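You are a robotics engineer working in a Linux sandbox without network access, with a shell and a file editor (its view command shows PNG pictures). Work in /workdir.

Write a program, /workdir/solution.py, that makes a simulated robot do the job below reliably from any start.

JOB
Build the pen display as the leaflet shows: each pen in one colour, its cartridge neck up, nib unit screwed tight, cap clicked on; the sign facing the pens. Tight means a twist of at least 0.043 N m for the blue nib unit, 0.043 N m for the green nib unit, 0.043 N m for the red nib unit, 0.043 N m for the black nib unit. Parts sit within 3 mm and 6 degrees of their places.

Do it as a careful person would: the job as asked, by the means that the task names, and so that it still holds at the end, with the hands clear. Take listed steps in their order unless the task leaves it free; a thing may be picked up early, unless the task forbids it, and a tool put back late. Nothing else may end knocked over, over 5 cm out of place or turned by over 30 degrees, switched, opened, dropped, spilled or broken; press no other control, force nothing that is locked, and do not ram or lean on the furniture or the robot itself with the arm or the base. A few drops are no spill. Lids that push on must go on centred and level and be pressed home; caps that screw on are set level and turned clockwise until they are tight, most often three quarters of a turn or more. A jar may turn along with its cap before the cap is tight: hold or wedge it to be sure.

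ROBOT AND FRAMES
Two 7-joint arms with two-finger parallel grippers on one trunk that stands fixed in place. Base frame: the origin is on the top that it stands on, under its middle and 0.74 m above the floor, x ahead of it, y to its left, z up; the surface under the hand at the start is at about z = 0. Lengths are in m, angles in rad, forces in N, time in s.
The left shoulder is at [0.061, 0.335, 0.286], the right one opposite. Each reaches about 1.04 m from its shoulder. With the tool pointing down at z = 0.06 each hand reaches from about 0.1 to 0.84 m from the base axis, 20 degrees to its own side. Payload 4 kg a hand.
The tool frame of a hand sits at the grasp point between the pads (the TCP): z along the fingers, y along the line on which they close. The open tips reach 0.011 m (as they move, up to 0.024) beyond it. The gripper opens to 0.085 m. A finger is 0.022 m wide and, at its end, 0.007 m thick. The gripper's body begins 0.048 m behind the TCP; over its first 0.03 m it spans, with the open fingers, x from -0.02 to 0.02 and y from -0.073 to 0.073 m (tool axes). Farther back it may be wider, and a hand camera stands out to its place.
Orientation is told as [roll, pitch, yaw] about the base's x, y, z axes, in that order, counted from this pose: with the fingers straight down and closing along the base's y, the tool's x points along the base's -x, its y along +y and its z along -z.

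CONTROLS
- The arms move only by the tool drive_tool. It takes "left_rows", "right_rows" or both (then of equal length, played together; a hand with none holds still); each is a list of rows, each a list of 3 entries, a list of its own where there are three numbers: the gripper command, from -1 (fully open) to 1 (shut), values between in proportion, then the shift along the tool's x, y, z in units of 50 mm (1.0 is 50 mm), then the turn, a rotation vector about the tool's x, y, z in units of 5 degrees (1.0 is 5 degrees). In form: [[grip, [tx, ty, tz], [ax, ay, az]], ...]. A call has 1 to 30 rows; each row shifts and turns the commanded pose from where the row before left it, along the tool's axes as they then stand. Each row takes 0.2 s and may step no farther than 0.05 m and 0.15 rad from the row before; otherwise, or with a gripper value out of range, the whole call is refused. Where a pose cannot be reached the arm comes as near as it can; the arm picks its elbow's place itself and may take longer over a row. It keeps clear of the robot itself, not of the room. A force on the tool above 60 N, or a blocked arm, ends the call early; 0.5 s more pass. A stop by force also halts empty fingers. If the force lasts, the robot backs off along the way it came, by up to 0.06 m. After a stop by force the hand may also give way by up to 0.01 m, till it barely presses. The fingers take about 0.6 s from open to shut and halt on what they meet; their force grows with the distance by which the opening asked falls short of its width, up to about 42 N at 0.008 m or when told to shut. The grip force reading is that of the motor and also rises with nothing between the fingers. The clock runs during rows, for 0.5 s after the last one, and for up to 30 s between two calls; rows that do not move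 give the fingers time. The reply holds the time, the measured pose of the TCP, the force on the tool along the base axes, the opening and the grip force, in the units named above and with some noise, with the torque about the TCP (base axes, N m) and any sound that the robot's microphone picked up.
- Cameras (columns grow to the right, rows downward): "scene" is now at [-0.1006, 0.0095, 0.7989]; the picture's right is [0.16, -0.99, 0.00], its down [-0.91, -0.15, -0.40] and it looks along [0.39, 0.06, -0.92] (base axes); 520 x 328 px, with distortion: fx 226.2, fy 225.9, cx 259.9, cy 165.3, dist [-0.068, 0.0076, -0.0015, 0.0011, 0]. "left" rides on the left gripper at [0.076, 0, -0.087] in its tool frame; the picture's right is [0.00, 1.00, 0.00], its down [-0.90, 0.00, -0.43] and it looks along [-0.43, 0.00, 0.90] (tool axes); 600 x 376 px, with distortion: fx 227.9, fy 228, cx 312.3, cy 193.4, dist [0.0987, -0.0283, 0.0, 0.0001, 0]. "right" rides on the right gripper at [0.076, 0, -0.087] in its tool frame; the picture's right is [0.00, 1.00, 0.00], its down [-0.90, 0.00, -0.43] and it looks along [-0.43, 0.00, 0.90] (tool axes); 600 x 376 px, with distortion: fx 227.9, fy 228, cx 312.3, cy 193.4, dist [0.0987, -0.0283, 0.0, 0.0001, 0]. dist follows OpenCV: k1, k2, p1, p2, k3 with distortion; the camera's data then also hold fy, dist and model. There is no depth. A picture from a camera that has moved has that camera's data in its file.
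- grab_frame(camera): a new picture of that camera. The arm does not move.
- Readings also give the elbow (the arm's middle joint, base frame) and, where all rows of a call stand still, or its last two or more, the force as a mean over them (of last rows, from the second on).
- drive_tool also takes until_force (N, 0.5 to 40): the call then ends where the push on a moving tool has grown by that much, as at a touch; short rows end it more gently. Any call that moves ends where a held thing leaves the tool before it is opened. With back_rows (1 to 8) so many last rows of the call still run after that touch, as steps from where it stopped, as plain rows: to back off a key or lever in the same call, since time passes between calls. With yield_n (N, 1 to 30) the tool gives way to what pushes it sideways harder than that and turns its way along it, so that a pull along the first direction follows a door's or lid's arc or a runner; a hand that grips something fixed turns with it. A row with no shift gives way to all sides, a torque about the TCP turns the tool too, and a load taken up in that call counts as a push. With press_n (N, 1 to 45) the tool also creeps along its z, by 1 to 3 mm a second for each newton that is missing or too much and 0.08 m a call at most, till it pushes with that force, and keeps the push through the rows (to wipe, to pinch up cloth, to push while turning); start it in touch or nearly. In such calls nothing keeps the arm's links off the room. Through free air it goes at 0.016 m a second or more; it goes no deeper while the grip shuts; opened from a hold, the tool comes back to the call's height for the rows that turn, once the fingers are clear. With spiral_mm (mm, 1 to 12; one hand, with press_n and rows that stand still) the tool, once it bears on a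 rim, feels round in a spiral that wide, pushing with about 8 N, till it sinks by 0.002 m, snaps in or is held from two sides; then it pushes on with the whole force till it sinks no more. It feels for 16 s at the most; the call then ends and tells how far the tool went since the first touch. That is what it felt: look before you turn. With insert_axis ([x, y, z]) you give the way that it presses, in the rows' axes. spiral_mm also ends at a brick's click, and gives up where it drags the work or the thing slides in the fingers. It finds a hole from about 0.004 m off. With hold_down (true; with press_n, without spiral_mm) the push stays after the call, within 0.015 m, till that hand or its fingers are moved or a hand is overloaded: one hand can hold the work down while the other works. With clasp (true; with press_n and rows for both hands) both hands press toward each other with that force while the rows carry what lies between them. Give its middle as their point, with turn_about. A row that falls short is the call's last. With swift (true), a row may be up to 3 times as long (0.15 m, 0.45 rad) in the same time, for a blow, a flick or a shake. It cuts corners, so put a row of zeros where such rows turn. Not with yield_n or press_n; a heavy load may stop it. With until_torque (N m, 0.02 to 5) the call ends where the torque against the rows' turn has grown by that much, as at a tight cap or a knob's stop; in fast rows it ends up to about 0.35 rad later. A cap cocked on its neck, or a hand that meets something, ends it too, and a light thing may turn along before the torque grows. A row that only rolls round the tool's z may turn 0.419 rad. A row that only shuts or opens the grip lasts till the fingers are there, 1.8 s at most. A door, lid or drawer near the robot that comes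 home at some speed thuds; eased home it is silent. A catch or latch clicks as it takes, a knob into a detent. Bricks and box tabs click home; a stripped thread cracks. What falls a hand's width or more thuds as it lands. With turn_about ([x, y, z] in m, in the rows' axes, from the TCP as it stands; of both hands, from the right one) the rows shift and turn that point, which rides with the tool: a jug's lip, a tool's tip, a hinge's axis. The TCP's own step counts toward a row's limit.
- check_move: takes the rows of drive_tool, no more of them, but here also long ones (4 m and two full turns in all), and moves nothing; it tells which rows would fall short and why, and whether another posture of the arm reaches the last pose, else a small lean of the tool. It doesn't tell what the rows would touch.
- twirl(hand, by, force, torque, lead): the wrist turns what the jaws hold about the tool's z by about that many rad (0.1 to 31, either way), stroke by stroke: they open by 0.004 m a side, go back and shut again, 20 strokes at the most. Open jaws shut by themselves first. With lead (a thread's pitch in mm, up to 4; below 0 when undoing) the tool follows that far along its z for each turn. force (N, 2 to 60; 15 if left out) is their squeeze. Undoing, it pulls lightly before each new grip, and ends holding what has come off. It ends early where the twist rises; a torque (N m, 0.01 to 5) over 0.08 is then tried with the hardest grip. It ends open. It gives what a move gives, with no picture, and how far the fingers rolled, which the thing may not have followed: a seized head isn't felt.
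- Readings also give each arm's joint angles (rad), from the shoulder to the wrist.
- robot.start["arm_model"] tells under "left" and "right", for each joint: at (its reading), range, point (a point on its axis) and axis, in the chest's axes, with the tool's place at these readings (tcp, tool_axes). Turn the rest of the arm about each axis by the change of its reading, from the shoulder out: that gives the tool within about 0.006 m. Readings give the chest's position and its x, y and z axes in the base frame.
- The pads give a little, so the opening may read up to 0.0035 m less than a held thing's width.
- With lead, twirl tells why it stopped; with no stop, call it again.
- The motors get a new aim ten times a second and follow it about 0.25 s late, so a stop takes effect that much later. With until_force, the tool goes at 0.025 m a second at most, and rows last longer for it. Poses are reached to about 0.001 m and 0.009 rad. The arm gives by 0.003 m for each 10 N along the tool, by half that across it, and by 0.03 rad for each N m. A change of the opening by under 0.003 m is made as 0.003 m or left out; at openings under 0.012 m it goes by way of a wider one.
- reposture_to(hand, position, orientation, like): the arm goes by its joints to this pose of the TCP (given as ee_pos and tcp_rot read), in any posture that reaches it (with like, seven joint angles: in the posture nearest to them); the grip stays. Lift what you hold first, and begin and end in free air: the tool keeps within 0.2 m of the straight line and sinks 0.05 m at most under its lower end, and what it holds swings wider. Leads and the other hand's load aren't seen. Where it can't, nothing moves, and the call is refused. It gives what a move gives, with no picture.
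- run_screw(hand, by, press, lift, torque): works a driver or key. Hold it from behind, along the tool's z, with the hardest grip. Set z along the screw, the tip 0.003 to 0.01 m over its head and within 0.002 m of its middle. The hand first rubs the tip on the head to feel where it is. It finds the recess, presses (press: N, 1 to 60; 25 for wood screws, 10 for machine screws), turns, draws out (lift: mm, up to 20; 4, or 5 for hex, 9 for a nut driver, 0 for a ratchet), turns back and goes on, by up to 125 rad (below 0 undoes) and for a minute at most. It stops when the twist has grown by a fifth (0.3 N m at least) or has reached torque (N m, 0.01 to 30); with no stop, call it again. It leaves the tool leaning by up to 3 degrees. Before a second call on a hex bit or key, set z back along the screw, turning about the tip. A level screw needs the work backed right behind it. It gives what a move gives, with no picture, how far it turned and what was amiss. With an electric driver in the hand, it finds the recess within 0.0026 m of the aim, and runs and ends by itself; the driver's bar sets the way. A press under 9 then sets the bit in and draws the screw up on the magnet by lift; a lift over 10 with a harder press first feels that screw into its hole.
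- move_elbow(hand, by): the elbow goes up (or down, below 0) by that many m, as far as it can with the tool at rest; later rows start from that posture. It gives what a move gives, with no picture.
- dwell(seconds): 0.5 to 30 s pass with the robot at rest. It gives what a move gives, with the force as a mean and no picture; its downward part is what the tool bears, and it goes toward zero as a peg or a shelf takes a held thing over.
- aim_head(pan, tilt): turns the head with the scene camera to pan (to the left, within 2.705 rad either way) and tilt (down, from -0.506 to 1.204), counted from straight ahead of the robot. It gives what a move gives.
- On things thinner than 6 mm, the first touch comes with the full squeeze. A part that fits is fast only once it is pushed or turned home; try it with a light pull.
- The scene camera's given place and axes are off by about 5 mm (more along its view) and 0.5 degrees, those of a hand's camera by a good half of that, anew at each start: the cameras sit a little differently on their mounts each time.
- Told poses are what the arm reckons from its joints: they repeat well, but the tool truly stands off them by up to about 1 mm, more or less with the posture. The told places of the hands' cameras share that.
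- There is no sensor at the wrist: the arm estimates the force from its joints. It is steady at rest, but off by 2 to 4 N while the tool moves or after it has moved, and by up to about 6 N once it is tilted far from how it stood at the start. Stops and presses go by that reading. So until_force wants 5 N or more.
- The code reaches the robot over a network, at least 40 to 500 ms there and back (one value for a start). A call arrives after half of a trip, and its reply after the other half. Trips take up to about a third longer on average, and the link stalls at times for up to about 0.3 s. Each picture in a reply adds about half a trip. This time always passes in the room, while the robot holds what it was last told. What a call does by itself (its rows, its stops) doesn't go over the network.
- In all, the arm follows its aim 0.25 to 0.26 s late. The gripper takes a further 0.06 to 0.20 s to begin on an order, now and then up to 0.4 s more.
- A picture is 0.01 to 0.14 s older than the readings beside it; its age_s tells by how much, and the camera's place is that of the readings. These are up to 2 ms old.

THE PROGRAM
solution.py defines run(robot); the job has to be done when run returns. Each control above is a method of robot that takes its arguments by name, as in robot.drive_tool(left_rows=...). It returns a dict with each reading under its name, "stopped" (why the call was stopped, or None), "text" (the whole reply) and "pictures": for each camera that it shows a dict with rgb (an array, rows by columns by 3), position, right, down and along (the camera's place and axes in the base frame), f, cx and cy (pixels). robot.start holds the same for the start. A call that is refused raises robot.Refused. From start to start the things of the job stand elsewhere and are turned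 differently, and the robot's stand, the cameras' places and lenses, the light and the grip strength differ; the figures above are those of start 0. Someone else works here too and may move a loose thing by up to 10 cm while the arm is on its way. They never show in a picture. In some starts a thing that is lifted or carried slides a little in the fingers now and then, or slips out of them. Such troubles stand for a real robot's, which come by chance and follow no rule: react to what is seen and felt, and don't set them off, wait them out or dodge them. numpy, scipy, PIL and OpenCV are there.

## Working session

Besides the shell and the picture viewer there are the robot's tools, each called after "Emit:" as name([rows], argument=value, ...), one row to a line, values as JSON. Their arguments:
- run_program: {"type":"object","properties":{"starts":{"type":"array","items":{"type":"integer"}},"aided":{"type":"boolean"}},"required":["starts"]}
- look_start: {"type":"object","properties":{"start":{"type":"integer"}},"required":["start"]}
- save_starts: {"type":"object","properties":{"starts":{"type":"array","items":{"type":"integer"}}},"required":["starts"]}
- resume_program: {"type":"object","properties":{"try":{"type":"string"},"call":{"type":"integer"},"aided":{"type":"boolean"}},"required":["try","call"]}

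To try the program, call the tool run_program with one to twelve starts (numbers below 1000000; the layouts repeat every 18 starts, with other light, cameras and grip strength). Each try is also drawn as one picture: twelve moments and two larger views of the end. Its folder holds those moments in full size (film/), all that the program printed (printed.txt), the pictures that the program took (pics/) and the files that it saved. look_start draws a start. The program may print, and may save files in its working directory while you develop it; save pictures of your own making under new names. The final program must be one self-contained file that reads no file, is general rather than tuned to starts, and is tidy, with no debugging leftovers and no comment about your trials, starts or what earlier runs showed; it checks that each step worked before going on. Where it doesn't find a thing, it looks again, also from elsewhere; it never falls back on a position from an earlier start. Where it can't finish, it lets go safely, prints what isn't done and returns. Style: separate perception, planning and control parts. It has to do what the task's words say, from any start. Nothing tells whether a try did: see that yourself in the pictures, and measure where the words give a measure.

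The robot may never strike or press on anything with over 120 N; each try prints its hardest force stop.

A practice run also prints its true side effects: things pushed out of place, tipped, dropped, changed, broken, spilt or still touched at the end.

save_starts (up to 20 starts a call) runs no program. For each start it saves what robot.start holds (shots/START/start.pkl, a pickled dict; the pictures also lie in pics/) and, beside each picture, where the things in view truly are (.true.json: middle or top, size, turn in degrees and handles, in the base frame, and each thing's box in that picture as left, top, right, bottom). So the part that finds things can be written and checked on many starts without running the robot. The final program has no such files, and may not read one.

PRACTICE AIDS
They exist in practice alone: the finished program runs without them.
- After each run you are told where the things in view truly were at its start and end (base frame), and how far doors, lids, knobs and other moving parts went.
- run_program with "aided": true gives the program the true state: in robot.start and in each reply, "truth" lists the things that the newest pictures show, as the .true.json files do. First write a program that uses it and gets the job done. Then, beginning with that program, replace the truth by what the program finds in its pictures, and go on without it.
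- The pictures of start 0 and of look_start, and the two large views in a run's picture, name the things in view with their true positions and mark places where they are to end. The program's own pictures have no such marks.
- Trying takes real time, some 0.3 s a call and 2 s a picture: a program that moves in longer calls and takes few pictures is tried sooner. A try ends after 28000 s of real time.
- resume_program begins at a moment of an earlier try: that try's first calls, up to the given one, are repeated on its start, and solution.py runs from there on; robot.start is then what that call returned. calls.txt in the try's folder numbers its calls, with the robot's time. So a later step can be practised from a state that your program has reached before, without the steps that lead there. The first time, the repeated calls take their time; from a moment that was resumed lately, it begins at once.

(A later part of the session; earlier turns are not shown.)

View /workdir/pics/scenes0.png

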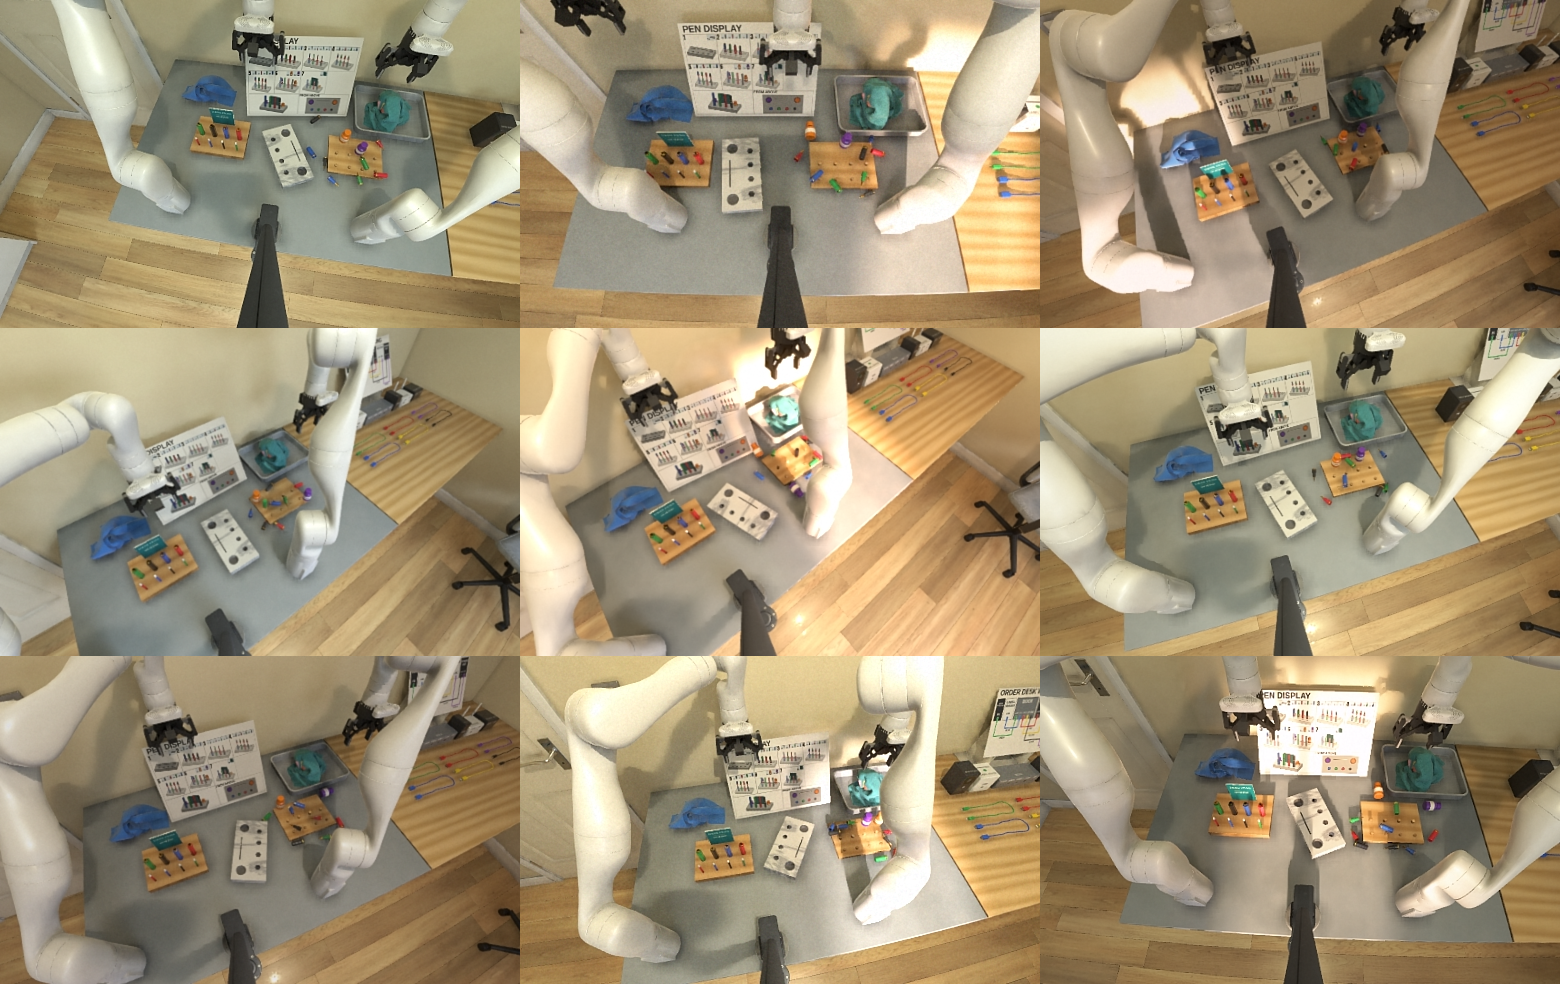

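View /workdir/pics/scenes1.png

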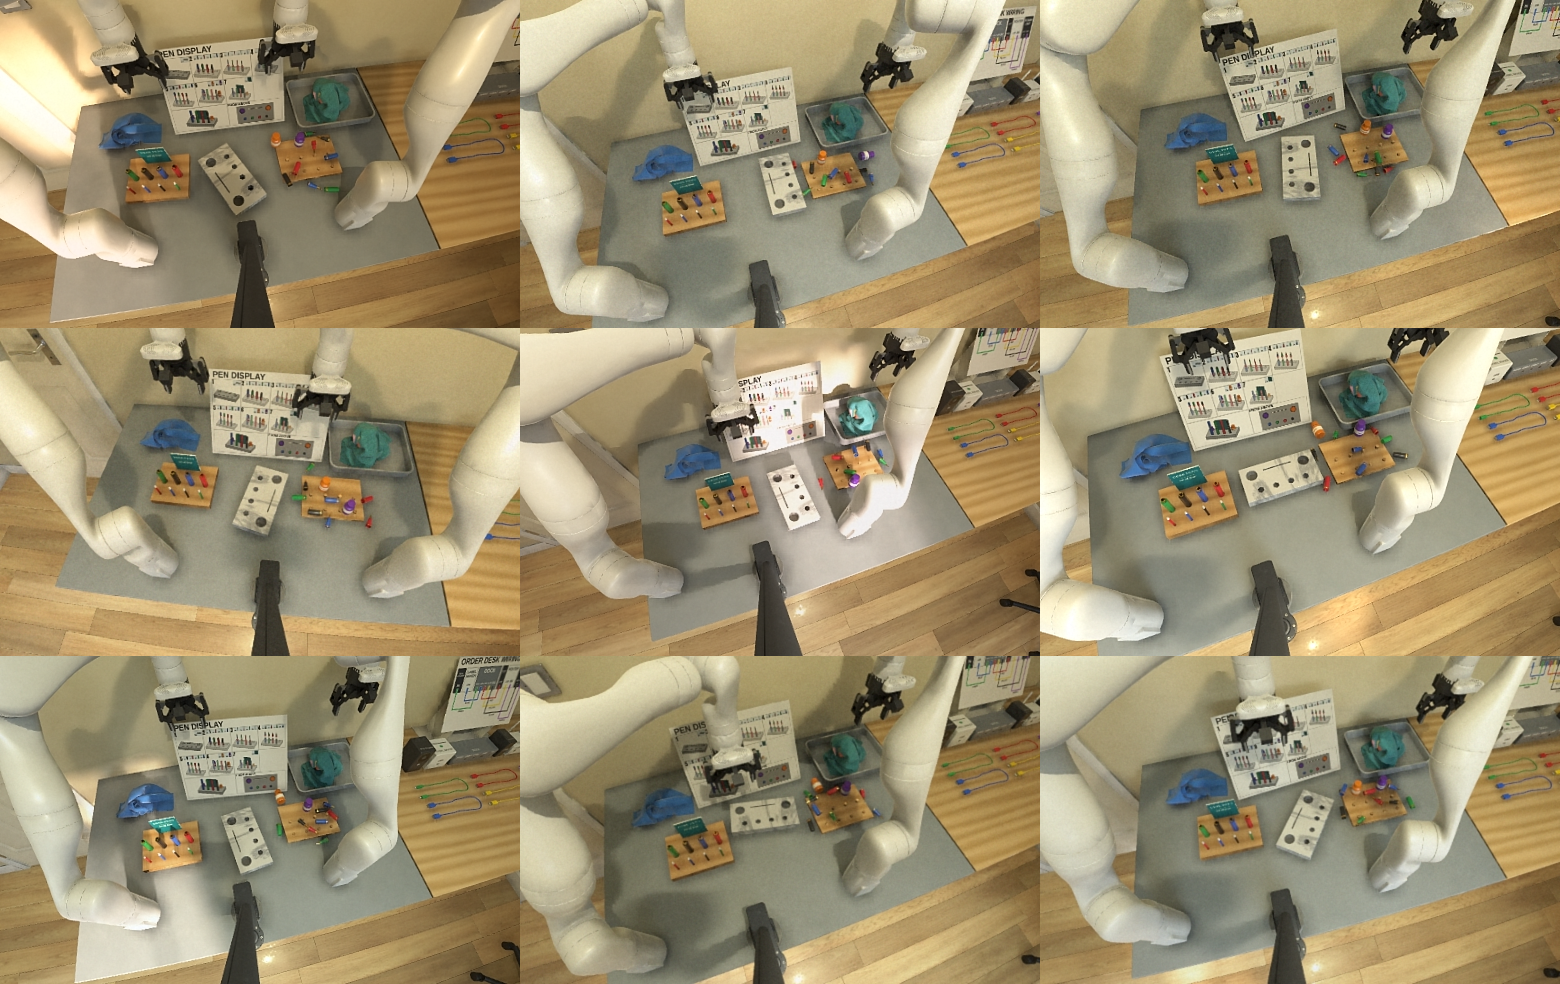

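```bash
cd /workdir; cat > truth.py <<'E'
import json,sys
for s in range(18):
    T={}
    for c in ['scene','left','right']:
        for t in json.load(open(f'shots/{s}/pics/000_{c}.true.json'))['things']:
            T[t['name']]=t
    print('== start',s)
    for n,t in T.items():
        if 'barrel' in n or 'cartr' in n: 
            if 'blue pen' not in n: continue
        print('  ',n,t.get('centre'),t.get('yaw'),t.get('tilt'),{k:v for k,v in t.items() if k not in('name','centre','yaw','tilt','box','size','foot_top_z')} or '')
E
python3 truth.py
```

```text
== start 0
   pen stand [0.296, -0.034, 0.015] -153.0 0 
   blue pen barrel [0.335, 0.205, 0.049] -90.0 0 
   purple ink bottle [0.358, -0.313, 0.041] 37.0 0 
   orange ink bottle [0.402, -0.251, 0.041] -132.0 0 
   pen sign [0.393, 0.23, 0.061] -90.0 0 
   blue nib unit [0.219, -0.221, 0.006] -37.0 99 
   blue pen cap [0.326, -0.129, 0.009] 128.0 90 
   green nib unit [0.246, -0.311, 0.014] -150.0 78 
   green pen cap [0.304, -0.332, 0.021] 115.0 90 
== start 1
   pen stand [0.198, 0.124, 0.015] 5.0 0 
   blue pen barrel [0.235, 0.305, 0.049] -90.0 0 
   purple ink bottle [0.307, -0.211, 0.041] -153.0 0 
   orange ink bottle [0.357, -0.099, 0.016] 90.0 91 
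   pen sign [0.293, 0.33, 0.061] -90.0 0 
   blue nib unit [0.317, -0.301, 0.018] 29.0 67 
   blue pen cap [0.191, -0.112, 0.021] 42.0 90 
   green nib unit [0.181, -0.258, 0.018] -128.0 99 
   green pen cap [0.159, -0.169, 0.021] 130.0 89 
   red nib unit [0.271, -0.063, 0.006] -127.0 99 
== start 2
   pen stand [0.224, -0.131, 0.015] 14.0 0 
   blue pen barrel [0.285, 0.105, 0.049] -90.0 0 
   purple ink bottle [0.346, -0.435, 0.041] -80.0 0 
   orange ink bottle [0.338, -0.35, 0.041] -90.0 0 
   pen sign [0.343, 0.13, 0.061] -90.0 0 
   blue nib unit [0.359, -0.525, 0.006] -111.0 99 
   blue pen cap [0.285, -0.375, 0.036] 90.0 0 
   green nib unit [0.374, -0.284, 0.006] -65.0 99 
   green pen cap [0.306, -0.307, 0.021] 62.0 90 
   red pen cap [0.227, -0.345, 0.021] 44.0 90 
   black pen cap [0.242, -0.49, 0.021] 84.0 90 
   teal t-shirt [0.513, -0.536, 0.036] None None {'corners': [[0.412, -0.485, 0.008], [0.56, -0.653, 0.012], [0.612, -0.57, 0.006], [0.442, -0.436, 0.008]], 'top_z': 0.115, 'own_corners': [[0.434, -0.54, 0.005], [0.506, -0.532, 0.005], [0.562, -0.634, 0.005], [0.458, -0.459, 0.005]], 'lies_open': 0.2, 'neck': [0.597, -0.559, 0.009]}
   pen leaflet [0.564, -0.143, 0.133] -90.0 0 
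== start 3
   pen stand [0.288, -0.171, 0.015] -1.0 0 
   blue pen barrel [0.335, 0.055, 0.049] -90.0 0 
   purple ink bottle [0.268, -0.552, 0.041] -152.0 0 
   orange ink bottle [0.383, -0.365, 0.041] -103.0 0 
   pen sign [0.393, 0.08, 0.061] -90.0 0 
   blue nib unit [0.351, -0.313, 0.006] -131.0 99 
   blue pen cap [0.319, -0.417, 0.021] 145.0 90 
   green nib unit [0.299, -0.461, 0.018] -136.0 99 
   green pen cap [0.335, -0.375, 0.036] 90.0 0 
== start 4
   pen stand [0.264, -0.15, 0.015] -161.0 0 
   blue pen barrel [0.342, 0.047, 0.049] -92.0 0 
   purple ink bottle [0.206, -0.365, 0.016] -92.0 91 
   orange ink bottle [0.459, -0.356, 0.028] -26.0 60 
   pen sign [0.401, 0.07, 0.061] -92.0 0 
   blue nib unit [0.233, -0.462, 0.006] -149.0 99 
   blue pen cap [0.358, -0.293, 0.009] -80.0 90 
   green nib unit [0.412, -0.413, 0.018] 19.0 99 
   green pen cap [0.262, -0.506, 0.021] 4.0 90 
   red nib unit [0.401, -0.573, 0.006] -63.0 99 
   red pen cap [0.277, -0.544, 0.021] 91.0 90 
   black nib unit [0.356, -0.581, 0.006] -30.0 99 
   black pen cap [0.335, -0.475, 0.036] 90.0 0 
== start 5
   pen stand [0.277, -0.066, 0.015] 15.0 0 
   blue pen barrel [0.335, 0.155, 0.049] -90.0 0 
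   purple ink bottle [0.388, -0.4, 0.041] -90.0 0 
   orange ink bottle [0.388, -0.3, 0.041] -90.0 0 
   pen sign [0.393, 0.18, 0.061] -90.0 0 
   blue nib unit [0.393, -0.506, 0.006] -64.0 99 
   blue pen cap [0.301, -0.305, 0.021] 72.0 90 
   green nib unit [0.242, -0.455, 0.006] -112.0 99 
   green pen cap [0.373, -0.355, 0.021] -69.0 90 
== start 6
   pen stand [0.273, -0.141, 0.015] -25.0 0 
   blue pen barrel [0.335, 0.105, 0.049] -90.0 0 
   purple ink bottle [0.405, -0.548, 0.016] -180.0 91 
   orange ink bottle [0.414, -0.327, 0.041] -132.0 0 
   pen sign [0.393, 0.13, 0.061] -90.0 0 
   blue nib unit [0.364, -0.359, 0.018] 103.0 99 
   blue pen cap [0.386, -0.402, 0.021] -45.0 90 
   green nib unit [0.218, -0.426, 0.006] -20.0 99 
   green pen cap [0.387, -0.256, 0.009] -151.0 90 
   red nib unit [0.305, -0.432, 0.018] 133.0 99 
   red pen cap [0.251, -0.519, 0.009] -97.0 90 
   black nib unit [0.3, -0.339, 0.018] -37.0 99 
   black pen cap [0.237, -0.32, 0.009] 174.0 90 
== start 7
   pen stand [0.337, -0.124, 0.015] 149.0 0 
   blue pen barrel [0.335, 0.105, 0.049] -90.0 0 
   purple ink bottle [0.388, -0.45, 0.041] -90.0 0 
   orange ink bottle [0.383, -0.503, 0.041] -154.0 0 
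   pen sign [0.393, 0.13, 0.061] -90.0 0 
   blue nib unit [0.399, -0.311, 0.018] 34.0 99 
   blue pen cap [0.384, -0.346, 0.021] -3.0 90 
   green nib unit [0.396, -0.399, 0.018] -18.0 99 
   green pen cap [0.225, -0.45, 0.009] -178.0 90 
   red nib unit [0.332, -0.514, 0.014] -94.0 78 
   black nib unit [0.286, -0.504, 0.018] -91.0 99 
   black pen cap [0.361, -0.308, 0.021] 5.0 91 
   pen leaflet [0.614, -0.13, 0.133] -88.0 0 
== start 8
   pen stand [0.319, -0.027, 0.015] 25.0 0 
   blue pen barrel [0.335, 0.205, 0.049] -90.0 0 
   purple ink bottle [0.405, -0.459, 0.016] 1.0 91 
   orange ink bottle [0.464, -0.263, 0.016] 91.0 91 
   pen sign [0.393, 0.23, 0.061] -90.0 0 
   blue nib unit [0.233, -0.346, 0.006] -42.0 99 
   blue pen cap [0.303, -0.276, 0.021] -23.0 90 
   green nib unit [0.338, -0.177, 0.012] 138.0 82 
   green pen cap [0.384, -0.321, 0.021] 87.0 90 
== start 9
   pen stand [0.25, 0.027, 0.015] 26.0 0 
   blue pen barrel [0.294, 0.249, 0.049] -94.0 0 
   purple ink bottle [0.345, -0.232, 0.041] -28.0 0 
   orange ink bottle [0.359, -0.148, 0.041] -156.0 0 
   pen sign [0.353, 0.269, 0.061] -94.0 0 
   blue nib unit [0.174, -0.247, 0.006] 128.0 99 
   blue pen cap [0.268, -0.33, 0.021] -175.0 90 
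   green nib unit [0.385, -0.289, 0.006] 12.0 99 
   green pen cap [0.152, -0.299, 0.009] -11.0 90 
   red nib unit [0.316, -0.281, 0.018] -120.0 99 
   red pen cap [0.245, -0.199, 0.021] 59.0 90 
== start 10
   pen stand [0.345, -0.144, 0.015] -1.0 0 
   blue pen barrel [0.335, 0.155, 0.049] -90.0 0 
   purple ink bottle [0.376, -0.51, 0.016] 1.0 91 
   orange ink bottle [0.398, -0.323, 0.041] 23.0 0 
   pen sign [0.393, 0.18, 0.061] -90.0 0 
   blue nib unit [0.27, -0.483, 0.006] 59.0 99 
   blue pen cap [0.33, -0.346, 0.021] -142.0 90 
   green nib unit [0.29, -0.232, 0.014] 110.0 78 
   green pen cap [0.31, -0.301, 0.021] -121.0 90 
   red nib unit [0.426, -0.22, 0.006] -121.0 99 
   red pen cap [0.299, -0.392, 0.021] -97.0 90 
   black nib unit [0.317, -0.457, 0.016] -132.0 72 
   black pen cap [0.374, -0.275, 0.021] -112.0 90 
== start 11
   pen stand [0.316, -0.116, 0.015] 170.0 0 
   blue pen barrel [0.335, 0.105, 0.049] -90.0 0 
   purple ink bottle [0.371, -0.461, 0.041] 45.0 0 
   orange ink bottle [0.406, -0.389, 0.041] -128.0 0 
   pen sign [0.393, 0.13, 0.061] -90.0 0 
   blue nib unit [0.301, -0.357, 0.018] -98.0 99 
   blue pen cap [0.356, -0.253, 0.009] 115.0 90 
   green nib unit [0.237, -0.329, 0.006] -176.0 99 
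   green pen cap [0.286, -0.394, 0.021] -94.0 90 
   red nib unit [0.238, -0.426, 0.006] -163.0 99 
   red pen cap [0.313, -0.262, 0.009] 26.0 90 
   black nib unit [0.247, -0.374, 0.014] -123.0 78 
   black pen cap [0.453, -0.31, 0.009] 143.0 90 
== start 12
   pen stand [0.302, 0.043, 0.015] 166.0 0 
   blue pen barrel [0.337, 0.295, 0.049] -91.0 0 
   purple ink bottle [0.287, -0.247, 0.041] 96.0 0 
   orange ink bottle [0.368, -0.169, 0.041] -126.0 0 
   pen sign [0.396, 0.319, 0.061] -91.0 0 
   blue nib unit [0.247, -0.185, 0.014] -133.0 78 
   blue pen cap [0.317, -0.196, 0.021] 179.0 90 
   green nib unit [0.45, -0.118, 0.006] -151.0 99 
   green pen cap [0.321, -0.085, 0.017] 119.0 116 
   red nib unit [0.26, -0.325, 0.006] -113.0 99 
   red pen cap [0.334, -0.321, 0.015] -149.0 108 
   black nib unit [0.377, -0.107, 0.018] 69.0 99 
== start 13
   pen stand [0.231, -0.163, 0.015] 3.0 0 
   blue pen barrel [0.285, 0.055, 0.049] -90.0 0 
   purple ink bottle [0.209, -0.407, 0.041] 126.0 0 
   pen sign [0.343, 0.08, 0.061] -90.0 0 
   blue nib unit [0.299, -0.59, 0.006] -73.0 99 
   blue pen cap [0.345, -0.482, 0.021] -100.0 90 
   green nib unit [0.259, -0.583, 0.006] -43.0 99 
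   green pen cap [0.257, -0.418, 0.021] 155.0 90 
   red nib unit [0.246, -0.291, 0.006] 77.0 99 
== start 14
   pen stand [0.335, -0.135, 0.015] -90.0 0 
   blue pen barrel [0.335, 0.105, 0.049] -90.0 0 
   purple ink bottle [0.412, -0.444, 0.041] -84.0 0 
   orange ink bottle [0.471, -0.314, 0.016] -87.0 91 
   pen sign [0.393, 0.13, 0.061] -90.0 0 
   blue nib unit [0.348, -0.415, 0.018] -19.0 99 
   blue pen cap [0.273, -0.385, 0.021] 33.0 90 
   green nib unit [0.423, -0.36, 0.014] 19.0 78 
   green pen cap [0.353, -0.522, 0.016] -123.0 72 
== start 15
   pen stand [0.25, -0.044, 0.015] 8.0 0 
   blue pen barrel [0.285, 0.205, 0.049] -90.0 0 
   purple ink bottle [0.331, -0.308, 0.041] 21.0 0 
   orange ink bottle [0.409, -0.215, 0.016] 92.0 91 
   pen sign [0.343, 0.23, 0.061] -90.0 0 
   blue nib unit [0.321, -0.4, 0.018] -50.0 99 
   blue pen cap [0.258, -0.343, 0.021] -12.0 90 
   green nib unit [0.182, -0.32, 0.006] -178.0 99 
   green pen cap [0.265, -0.177, 0.009] 83.0 90 
   red nib unit [0.226, -0.303, 0.018] 158.0 99 
   red pen cap [0.275, -0.396, 0.021] 117.0 90 
   black nib unit [0.264, -0.272, 0.019] -72.0 95 
   black pen cap [0.305, -0.36, 0.021] -2.0 90 
== start 16
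   pen stand [0.391, -0.122, 0.015] -101.0 0 
   blue pen barrel [0.335, 0.105, 0.049] -90.0 0 
   purple ink bottle [0.388, -0.45, 0.041] -90.0 0 
   orange ink bottle [0.455, -0.36, 0.016] 90.0 91 
   pen sign [0.393, 0.13, 0.061] -90.0 0 
   blue nib unit [0.259, -0.529, 0.006] -64.0 99 
   blue pen cap [0.348, -0.31, 0.021] -86.0 90 
   green nib unit [0.292, -0.358, 0.018] 117.0 99 
   green pen cap [0.427, -0.31, 0.016] -27.0 114 
== start 17
   pen stand [0.303, -0.137, 0.015] -36.0 0 
   blue pen barrel [0.335, 0.105, 0.049] -90.0 0 
   purple ink bottle [0.388, -0.45, 0.041] -90.0 0 
   orange ink bottle [0.388, -0.35, 0.041] -90.0 0 
   pen sign [0.393, 0.13, 0.061] -90.0 0 
   blue nib unit [0.368, -0.501, 0.018] 169.0 99 
   blue pen cap [0.404, -0.308, 0.021] -125.0 90 
   green nib unit [0.262, -0.318, 0.018] 48.0 99 
   green pen cap [0.296, -0.537, 0.009] 88.0 90 
```

```bash
mkdir -p /workdir/dev && cd /workdir/dev && cat > xlib.py <<'E'
import numpy as np, pickle, time, os, sys, json
from scipy.spatial.transform import Rotation as Rot
R0=np.diag([-1.,1,-1])
def rpy2R(r): return Rot.from_euler('xyz',r).as_matrix()@R0
def R2rpy(R): return Rot.from_matrix(R@R0).as_euler('xyz')
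def Rz(a): return Rot.from_rotvec([0,0,a]).as_matrix()
def Ry(a): return Rot.from_rotvec([0,a,0]).as_matrix()
def Rx(a): return Rot.from_rotvec([a,0,0]).as_matrix()
D=np.pi/180
class X:
    def __init__(s,robot):
        s.r=robot; s.last=robot.start; s.grip={'left':-1.,'right':-1.}; s.n=0
    def pose(s,h): return np.array(s.last[h+'_ee_pos']),rpy2R(s.last[h+'_tcp_rot'])
    def rows(s,h,p,R,step=0.045,ang=0.14,p0=None,Rs=None):
        if p0 is None: p0,Rs=s.pose(h)
        rv=Rot.from_matrix(Rs.T@R).as_rotvec(); d=np.array(p)-p0
        n=int(max(1,np.ceil(np.linalg.norm(d)/step),np.ceil(np.linalg.norm(rv)/ang)))
        out=[]
        for i in range(n):
            Ri=Rs@Rot.from_rotvec(rv*i/n).as_matrix()
            out.append([s.grip[h],list(map(float,Ri.T@d/n/0.05)),list(map(float,rv/n/(5*D)))])
        return out
    def drive(s,h,rows,**k):
        s.last=s.r.drive_tool(**{h+'_rows':rows},**k)
        if s.last['stopped']: print('STOP',s.last['stopped'])
        return s.last
    def go(s,h,p,R,step=0.045,ang=0.14,**k):
        rows=s.rows(h,p,R,step,ang)
        for i in range(0,len(rows),30): s.drive(h,rows[i:i+30],**k)
        q,Q=s.pose(h)
        print('go',h,np.round(p,4),'err',np.round((q-p)*1000,1),np.round(Rot.from_matrix(Q@R.T).as_rotvec()/D,2),'t',s.last['time_s'],'F',s.last[h+'_wrist_force'],'pics',list(s.last.get('pictures',{}) or {}))
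        return s.last
    def setgrip(s,h,g):
        s.grip[h]=float(g); s.drive(h,[[s.grip[h],[0,0,0],[0,0,0]]])
        print('grip',h,g,s.last[h+'_finger_gap'],s.last[h+'_gripper_force'])
    def snap(s,c,name):
        r=s.r.grab_frame(camera=c)
        pickle.dump(r,open(name+'.pkl','wb'))
        return r
    def camlook(s,h,eye,target,up):
        z=np.array(target,float)-eye; z/=np.linalg.norm(z)
        dn=-np.array(up,float); dn-=z*(dn@z); dn/=np.linalg.norm(dn)
        C=np.c_[np.cross(dn,z),dn,z]
        Ct=np.c_[[0,1,0],[-0.9026,0,-0.4305],[-0.4305,0,0.9026]]
        R=C@Ct.T
        return s.go(h,np.array(eye)-R@np.array([0.076,0,-0.087]),R)
E
cat > e1.py <<'E'
def run(robot):
    x=X(robot)
    print(os.getcwd(), os.path.exists('/workdir/dev'), sys.version, os.cpu_count())
    import cv2,scipy; print(cv2.__version__,scipy.__version__,np.__version__)
    print([a for a in dir(robot) if not a.startswith('_')])
    print(robot.start.get('truth'))
    x.go('right',[0.35,-0.42,0.3],rpy2R([0,0,0]))
    print(x.last['text']); print(x.last.keys())
    x.go('left',[0.45,-0.03,0.25],rpy2R([0,-25*D,0]))
    r=x.snap('left','leaf0'); print(r['text'], r.keys())
    x.go('left',[0.50,-0.03,0.22],rpy2R([0,-35*D,0])); x.snap('left','leaf1')
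    x.go('left',[0.50,-0.10,0.13],rpy2R([0,-35*D,0])); x.snap('left','leaf2')
    x.go('left',[0.50,0.04,0.13],rpy2R([0,-35*D,0])); x.snap('left','leaf3')
    x.go('left',[0.36,-0.03,0.13],rpy2R([0,0,0])); x.snap('left','stand0')
    x.go('left',[0.30,-0.03,0.2],rpy2R([0,0,0]));
    x.go('left',[0.30,0.23,0.2],rpy2R([0,0,0])); x.snap('left','rack0')
    x.go('left',[0.30,0.23,0.14],rpy2R([0,0,0])); x.snap('left','rack1')
    x.go('right',[0.33,-0.27,0.14],rpy2R([0,0,0])); x.snap('right','peg0')
    x.go('right',[0.28,-0.27,0.1],rpy2R([0,0,0])); r=x.snap('right','peg1')
    print(r['truth'])
E
cat xlib.py e1.py > ../solution.py
```

```text
(no output)
```

Emit:
run_program(starts=[0], aided=true)

```text
start 0: the program ran to its end; ended at 17 s after 20 calls; force stops 0; side effects: none; picture: runs/003_start0/film.png
truly, at the start (base frame, m): pen stand middle [0.296, -0.034, 0.015], turned -153.0 degrees; blue pen barrel middle [0.335, 0.205, 0.049], turned -90.0 degrees; blue ink cartridge middle [0.283, 0.255, 0.043], turned -90.0 degrees; green pen barrel middle [0.335, 0.305, 0.049], turned -90.0 degrees; green ink cartridge middle [0.283, 0.155, 0.043], turned -90.0 degrees; red pen barrel middle [0.335, 0.155, 0.049], turned -90.0 degrees; red ink cartridge middle [0.283, 0.305, 0.043], turned -90.0 degrees; black pen barrel middle [0.335, 0.255, 0.049], turned -90.0 degrees; black ink cartridge middle [0.283, 0.205, 0.043], turned -90.0 degrees; purple ink bottle middle [0.358, -0.313, 0.041], turned 37.0 degrees; orange ink bottle middle [0.402, -0.251, 0.041], turned -132.0 degrees; pen sign middle [0.393, 0.23, 0.061], turned -90.0 degrees; blue nib unit middle [0.219, -0.221, 0.006], turned -37.0 degrees; blue pen cap middle [0.326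, -0.129, 0.009], turned 128.0 degrees; green nib unit middle [0.246, -0.311, 0.014], turned -150.0 degrees; green pen cap middle [0.304, -0.332, 0.021], turned 115.0 degrees
truly, at the end (base frame, m): pen stand middle [0.296, -0.034, 0.015], turned -153.0 degrees; blue pen barrel middle [0.335, 0.205, 0.049], turned -90.0 degrees; blue ink cartridge middle [0.283, 0.255, 0.043], turned -90.0 degrees; green pen barrel middle [0.335, 0.305, 0.049], turned -90.0 degrees; green ink cartridge middle [0.283, 0.155, 0.043], turned -90.0 degrees; red pen barrel middle [0.335, 0.155, 0.049], turned -90.0 degrees; red ink cartridge middle [0.283, 0.305, 0.043], turned -90.0 degrees; black pen barrel middle [0.335, 0.255, 0.049], turned -90.0 degrees; black ink cartridge middle [0.283, 0.205, 0.043], turned -90.0 degrees; purple ink bottle middle [0.358, -0.313, 0.041], turned 37.0 degrees; orange ink bottle middle [0.402, -0.251, 0.041], turned -132.0 degrees; pen sign middle [0.393, 0.23, 0.061], turned -90.0 degrees; blue nib unit middle [0.219, -0.221, 0.006], turned -37.0 degrees; blue pen cap middle [0.326, -0.129, 0.009], turned 128.0 degrees; green nib unit middle [0.246, -0.311, 0.014], turned -150.0 degrees; green pen cap middle [0.304, -0.332, 0.021], turned 115.0 degrees
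 15.3 F [2.2, -2.0, 2.1] pics []
go right [ 0.28 -0.27  0.1 ] err [-0.5  0.4 -0.4] [ 0.11 -0.23 -0.29] t 16.7 F [2.8, -0.9, 0.3] pics []
[{'name': 'pen stand', 'centre': [0.296, -0.034, 0.015], 'size': [0.24, 0.12, 0.03], 'yaw': -153.0, 'tilt': 0, 'foot_top_z': [0.0, 0.03]}, {'name': 'blue pen barrel', 'centre': [0.335, 0.205, 0.049], 'size': [0.017, 0.02, 0.086], 'yaw': -90.0, 'tilt': 0, 'foot_top_z': [0.006, 0.092]}, {'name': 'blue ink cartridge', 'centre': [0.283, 0.255, 0.043], 'size': [0.007, 0.007, 0.073], 'yaw': -90.0, 'tilt': 0, 'foot_top_z': [0.006, 0.079]}, {'name': 'green pen barrel', 'centre': [0.335, 0.305, 0.049], 'size': [0.017, 0.02, 0.086], 'yaw': -90.0, 'tilt': 0, 'foot_top_z': [0.006, 0.092]}, {'name': 'green ink cartridge', 'centre': [0.283, 0.155, 0.043], 'size': [0.007, 0.007, 0.073], 'yaw': -90.0, 'tilt': 0, 'foot_top_z': [0.006, 0.079]}, {'name': 'red pen barrel', 'centre': [0.335, 0.155, 0.049], 'size': [0.017, 0.02, 0.086], 'yaw': -90.0, 'tilt': 0, 'foot_top_z': [0.006, 0.092]}, {'name': 'red ink cartridge', 'centre': [0.283, 0.305, 0.043], 'size': [0.007, 0.007, 0.073], 'yaw': -90.0, 'tilt': 0, 'foot_top_z': [0.006, 0.079]}, {'name': 'black pen barrel', 'centre': [0.335, 0.255, 0.049], 'size': [0.017, 0.02, 0.086], 'yaw': -90.0, 'tilt': 0, 'foot_top_z': [0.006, 0.092]}, {'name': 'black ink cartridge', 'centre': [0.283, 0.205, 0.043], 'size': [0.007, 0.007, 0.073], 'yaw': -90.0, 'tilt': 0, 'foot_top_z': [0.006, 0.079]}, {'name': 'purple ink bottle', 'centre': [0.358, -0.313, 0.041], 'size': [0.034, 0.034, 0.058], 'yaw': 37.0, 'tilt': 0, 'foot_top_z': [0.012, 0.07]}, {'name': 'orange ink bottle', 'centre': [0.402, -0.251, 0.041], 'size': [0.034, 0.034, 0.058], 'yaw': -132.0, 'tilt': 0, 'foot_top_z': [0.012, 0.07]}, {'name': 'pen sign', 'centre':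 [0.393, 0.23, 0.061], 'size': [0.09, 0.003, 0.11], 'yaw': -90.0, 'tilt': 0, 'foot_top_z': [0.006, 0.116]}, {'name': 'blue nib unit', 'centre': [0.219, -0.221, 0.006], 'size': [0.017, 0.017, 0.051], 'yaw': -37.0, 'tilt': 99, 'foot_top_z': [-0.009, 0.021]}, {'name': 'blue pen cap', 'centre': [0.326, -0.129, 0.009], 'size': [0.018, 0.018, 0.047], 'yaw': 128.0, 'tilt': 90, 'foot_top_z': [-0.004, 0.022]}, {'name': 'green nib unit', 'centre': [0.246, -0.311, 0.014], 'size': [0.017, 0.017, 0.051], 'yaw': -150.0, 'tilt': 78, 'foot_top_z': [0.0, 0.028]}, {'name': 'green pen cap', 'centre': [0.304, -0.332, 0.021], 'size': [0.018, 0.018, 0.047], 'yaw': 115.0, 'tilt': 90, 'foot_top_z': [0.01, 0.032]}]
```

```bash
cd /workdir/runs/003_start0; ls -R . | head -60; cut -c1-600 printed.txt; cat calls.txt | cut -c1-200
```

```text
.:
calls.txt
film
film.png
leaf0.pkl
leaf1.pkl
leaf2.pkl
leaf3.pkl
peg0.pkl
peg1.pkl
pics
printed.txt
rack0.pkl
rack1.pkl
solution.py
stand0.pkl

./film:
00_0s.png
01_0s.png
02_6s.png
03_6s.png
04_6s.png
05_6s.png
06_12s.png
07_12s.png
08_12s.png
09_12s.png
10_17s.png
11_17s.png

./pics:
000_left.json
000_left.png
000_right.json
000_right.png
000_scene.json
000_scene.png
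003_left.json
003_left.png
005_left.json
005_left.png
008_left.json
008_left.png
010_left.json
010_left.png
012_left.json
012_left.png
016_left.json
016_left.png
018_left.json
018_left.png
020_right.json
020_right.png
022_right.json
022_right.png
/workdir/runs/003_start0 True 3.13.15 (main, Aug  5 2026, 12:25:43) [GCC 15.3.0] 2
4.12.0 1.16.1 2.3.5
['Refused', 'start']
[{'name': 'pen stand', 'centre': [0.296, -0.034, 0.015], 'size': [0.24, 0.12, 0.03], 'yaw': -153.0, 'tilt': 0, 'foot_top_z': [0.0, 0.03]}, {'name': 'blue pen barrel', 'centre': [0.335, 0.205, 0.049], 'size': [0.017, 0.02, 0.086], 'yaw': -90.0, 'tilt': 0, 'foot_top_z': [0.006, 0.092]}, {'name': 'blue ink cartridge', 'centre': [0.283, 0.255, 0.043], 'size': [0.007, 0.007, 0.073], 'yaw': -90.0, 'tilt': 0, 'foot_top_z': [0.006, 0.079]}, {'name': 'green pen barrel', 'centre': [0.335, 0.305, 0.049], 'size': [0.017, 0.02, 0.086], 'yaw': -90.0, 'tilt': 0, 'foot_top_z': [0.006, 0.092]}, {'name': 'green
go right [ 0.35 -0.42  0.3 ] err [0.4 0.  0. ] [ 0.   -0.11  0.  ] t 2.1 F [2.7, 0.9, 0.5] pics []
time_s: 2.1
left_ee_pos: [0.4488, 0.0984, 0.3085]
left_tcp_rot: [0.0, 0.002, 0.0]
left_wrist_force: [0.1, 0.0, -0.3]
left_ft_torque: [0.02, 0.0, -0.01]
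left_finger_gap: 0.0853
left_gripper_force: 0.1
left_joint angles: [0.133, 0.419, -0.614, 1.403, 0.239, 1.396, 2.391]
left_elbow: [0.227, 0.314, 0.6719]
right_ee_pos: [0.3504, -0.42, 0.3]
right_tcp_rot: [0.0, -0.002, 0.0]
right_wrist_force: [2.7, 0.9, 0.5]
right_ft_torque: [-0.15, 0.43, 0.05]
right_finger_gap: 0.0853
right_gripper_force: 0.0
right_joint angles: [-1.433, 0.66, -1.854, 1.847, 0.632, 1.518, 2.613]
right_elbow: [0.081, -0.5832, 0.6221]
right joints allow a turn about the tool's z of: [6.283, -1.047]
chest position: [-0.0001, -0.0003, 0.2858]
chest axes: [[1.0, 0.0, 0.0], [0.0, 1.0, 0.0], [0.0, 0.0, 1.0]]
head pan, tilt: [0.159, 1.162]
dict_keys(['stopped', 'text', 'time_s', 'left_ee_pos', 'left_tcp_rot', 'left_wrist_force', 'left_ft_torque', 'left_finger_gap', 'left_gripper_force', 'left_joint angles', 'left_elbow', 'right_ee_pos', 'right_tcp_rot', 'right_wrist_force', 'right_ft_torque', 'right_finger_gap', 'right_gripper_force', 'right_joint angles', 'right_elbow', "right joints allow a turn about the tool's z of", 'chest position', 'chest axes', 'head pan, tilt', 'truth', 'pictures'])
go left [ 0.45 -0.03  0.25] err [0.7 0.1 0.6] [0.16 0.31 0.24] t 3.5 F [0.3, 2.0, -1.3] pics []
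taken dict_keys(['stopped', 'text', 'taken', 'truth', 'pictures'])
go left [ 0.5  -0.03  0.22] err [-0.7 -0.8 -0.3] [ 0.   -0.18  0.  ] t 4.5 F [-1.8, 1.1, -2.2] pics []
go left [ 0.5  -0.1   0.13] err [-0.2 -0.5  0.2] [-0.14 -0.29 -0.33] t 6.0 F [0.3, 3.0, -2.9] pics []
go left [0.5  0.04 0.13] err [0.  0.8 0.3] [0.14 0.11 0.1 ] t 7.6 F [-0.4, 1.1, -2.6] pics []
go left [ 0.36 -0.03  0.13] err [-0.1  0.   0.9] [-0.11 -0.06 -0.  ] t 9.4 F [-0.7, 0.9, -0.8] pics []
go left [ 0.3  -0.03  0.2 ] err [-0.5  0.  -0.6] [-0.23 -0.17 -0.  ] t 10.7 F [-1.6, 0.3, -1.4] pics []
go left [0.3  0.23 0.2 ] err [0.6 0.4 0.6] [-0.17  0.29  0.  ] t 12.5 F [0.6, -1.5, -0.6] pics []
go left [0.3  0.23 0.14] err [ 0.3 -1.3 -0.1] [ 0.57  0.11 -0.  ] t 13.5 F [-2.4, 0.5, -0.2] pics []
go right [ 0.33 -0.27  0.14] err [-0.3  0.6  0.7] [-0.12  0.29  0.29] t 15.3 F [2.2, -2.0, 2.1] pics []
go right [ 0.28 -0.27  0.1 ] err [-0.5  0.4 -0.4] [ 0.11 -0.23 -0.29] t 16.7 F [2.8, -0.9, 0.3] pics []
[{'name': 'pen stand', 'centre': [0.296, -0.034, 0.015], 'size': [0.24, 0.12, 0.03], 'yaw': -153.0, 'tilt': 0, 'foot_top_z': [0.0, 0.03]}, {'name': 'blue pen barrel', 'centre': [0.335, 0.205, 0.049], 'size': [0.017, 0.02, 0.086], 'yaw': -90.0, 'tilt': 0, 'foot_top_z': [0.006, 0.092]}, {'name': 'blue ink cartridge', 'centre': [0.283, 0.255, 0.043], 'size': [0.007, 0.007, 0.073], 'yaw': -90.0, 'tilt': 0, 'foot_top_z': [0.006, 0.079]}, {'name': 'green pen barrel', 'centre': [0.335, 0.305, 0.049], 'size': [0.017, 0.02, 0.086], 'yaw': -90.0, 'tilt': 0, 'foot_top_z': [0.006, 0.092]}, {'name': 'green
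1 2.1 s drive_tool
2 3.5 s drive_tool
3 3.5 s grab_frame
4 4.5 s drive_tool
5 4.6 s grab_frame
6 6.0 s drive_tool
7 6.1 s grab_frame
8 7.6 s drive_tool
9 7.6 s grab_frame
10 9.4 s drive_tool
11 9.5 s grab_frame
12 10.7 s drive_tool
13 12.5 s drive_tool
14 12.5 s grab_frame
15 13.5 s drive_tool
16 13.6 s grab_frame
17 15.3 s drive_tool
18 15.3 s grab_frame
19 16.7 s drive_tool
20 16.7 s grab_frame
```

View /workdir/runs/003_start0/film.png

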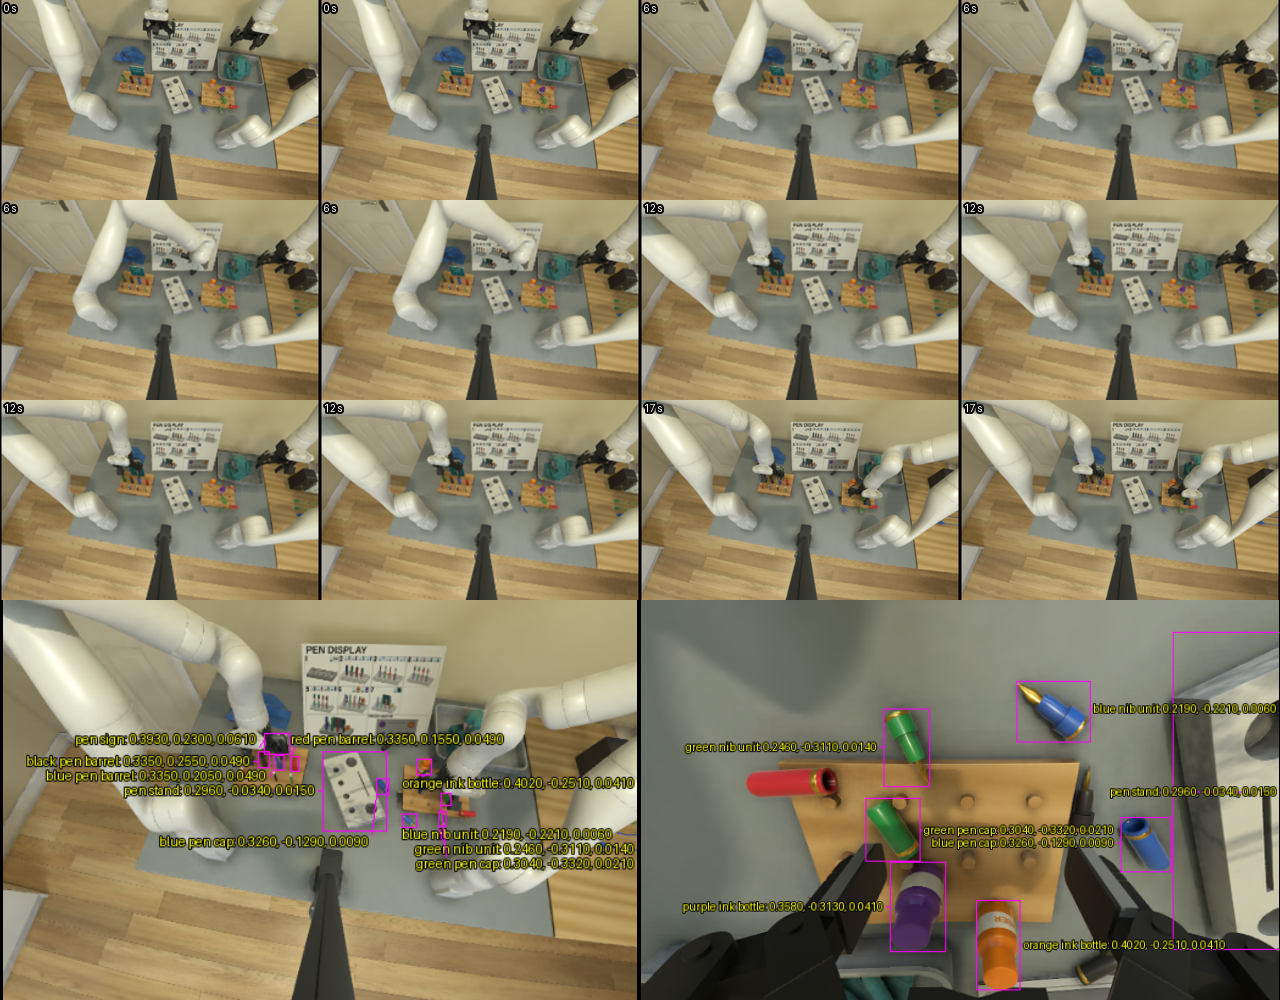

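```bash
cd /workdir/dev; cat > show.py <<'E'
import sys,pickle,numpy as np,cv2
# show.py out scale rot(0/1) cols files...
out,sc,rot,cols=sys.argv[1],float(sys.argv[2]),int(sys.argv[3]),int(sys.argv[4])
ims=[]
for f in sys.argv[5:]:
    if f.endswith('.pkl'):
        r=pickle.load(open(f,'rb')); im=list(r['pictures'].values())[0]['rgb'][:,:,::-1]
    else: im=cv2.imread(f)
    if rot: im=im[::-1,::-1]
    im=cv2.resize(np.ascontiguousarray(im),None,fx=sc,fy=sc,interpolation=cv2.INTER_CUBIC)
    cv2.putText(im,f.split('/')[-1],(4,14),0,0.5,(0,255,255),1)
    ims.append(im)
H=max(i.shape[0] for i in ims);W=max(i.shape[1] for i in ims)
ims=[np.pad(i,((0,H-i.shape[0]),(0,W-i.shape[1]),(0,0))) for i in ims]
while len(ims)%cols: ims.append(np.zeros_like(ims[0]))
cv2.imwrite('/workdir/pics/'+out+'.png',np.vstack([np.hstack(ims[i:i+cols]) for i in range(0,len(ims),cols)]))
E
R=../runs/003_start0
python3 show.py a 2.6 1 1 $R/leaf1.pkl; python3 show.py b 2.6 1 1 $R/leaf2.pkl;  python3 show.py c 2.6 1 1 $R/leaf3.pkl
```

```text
(no output)
```

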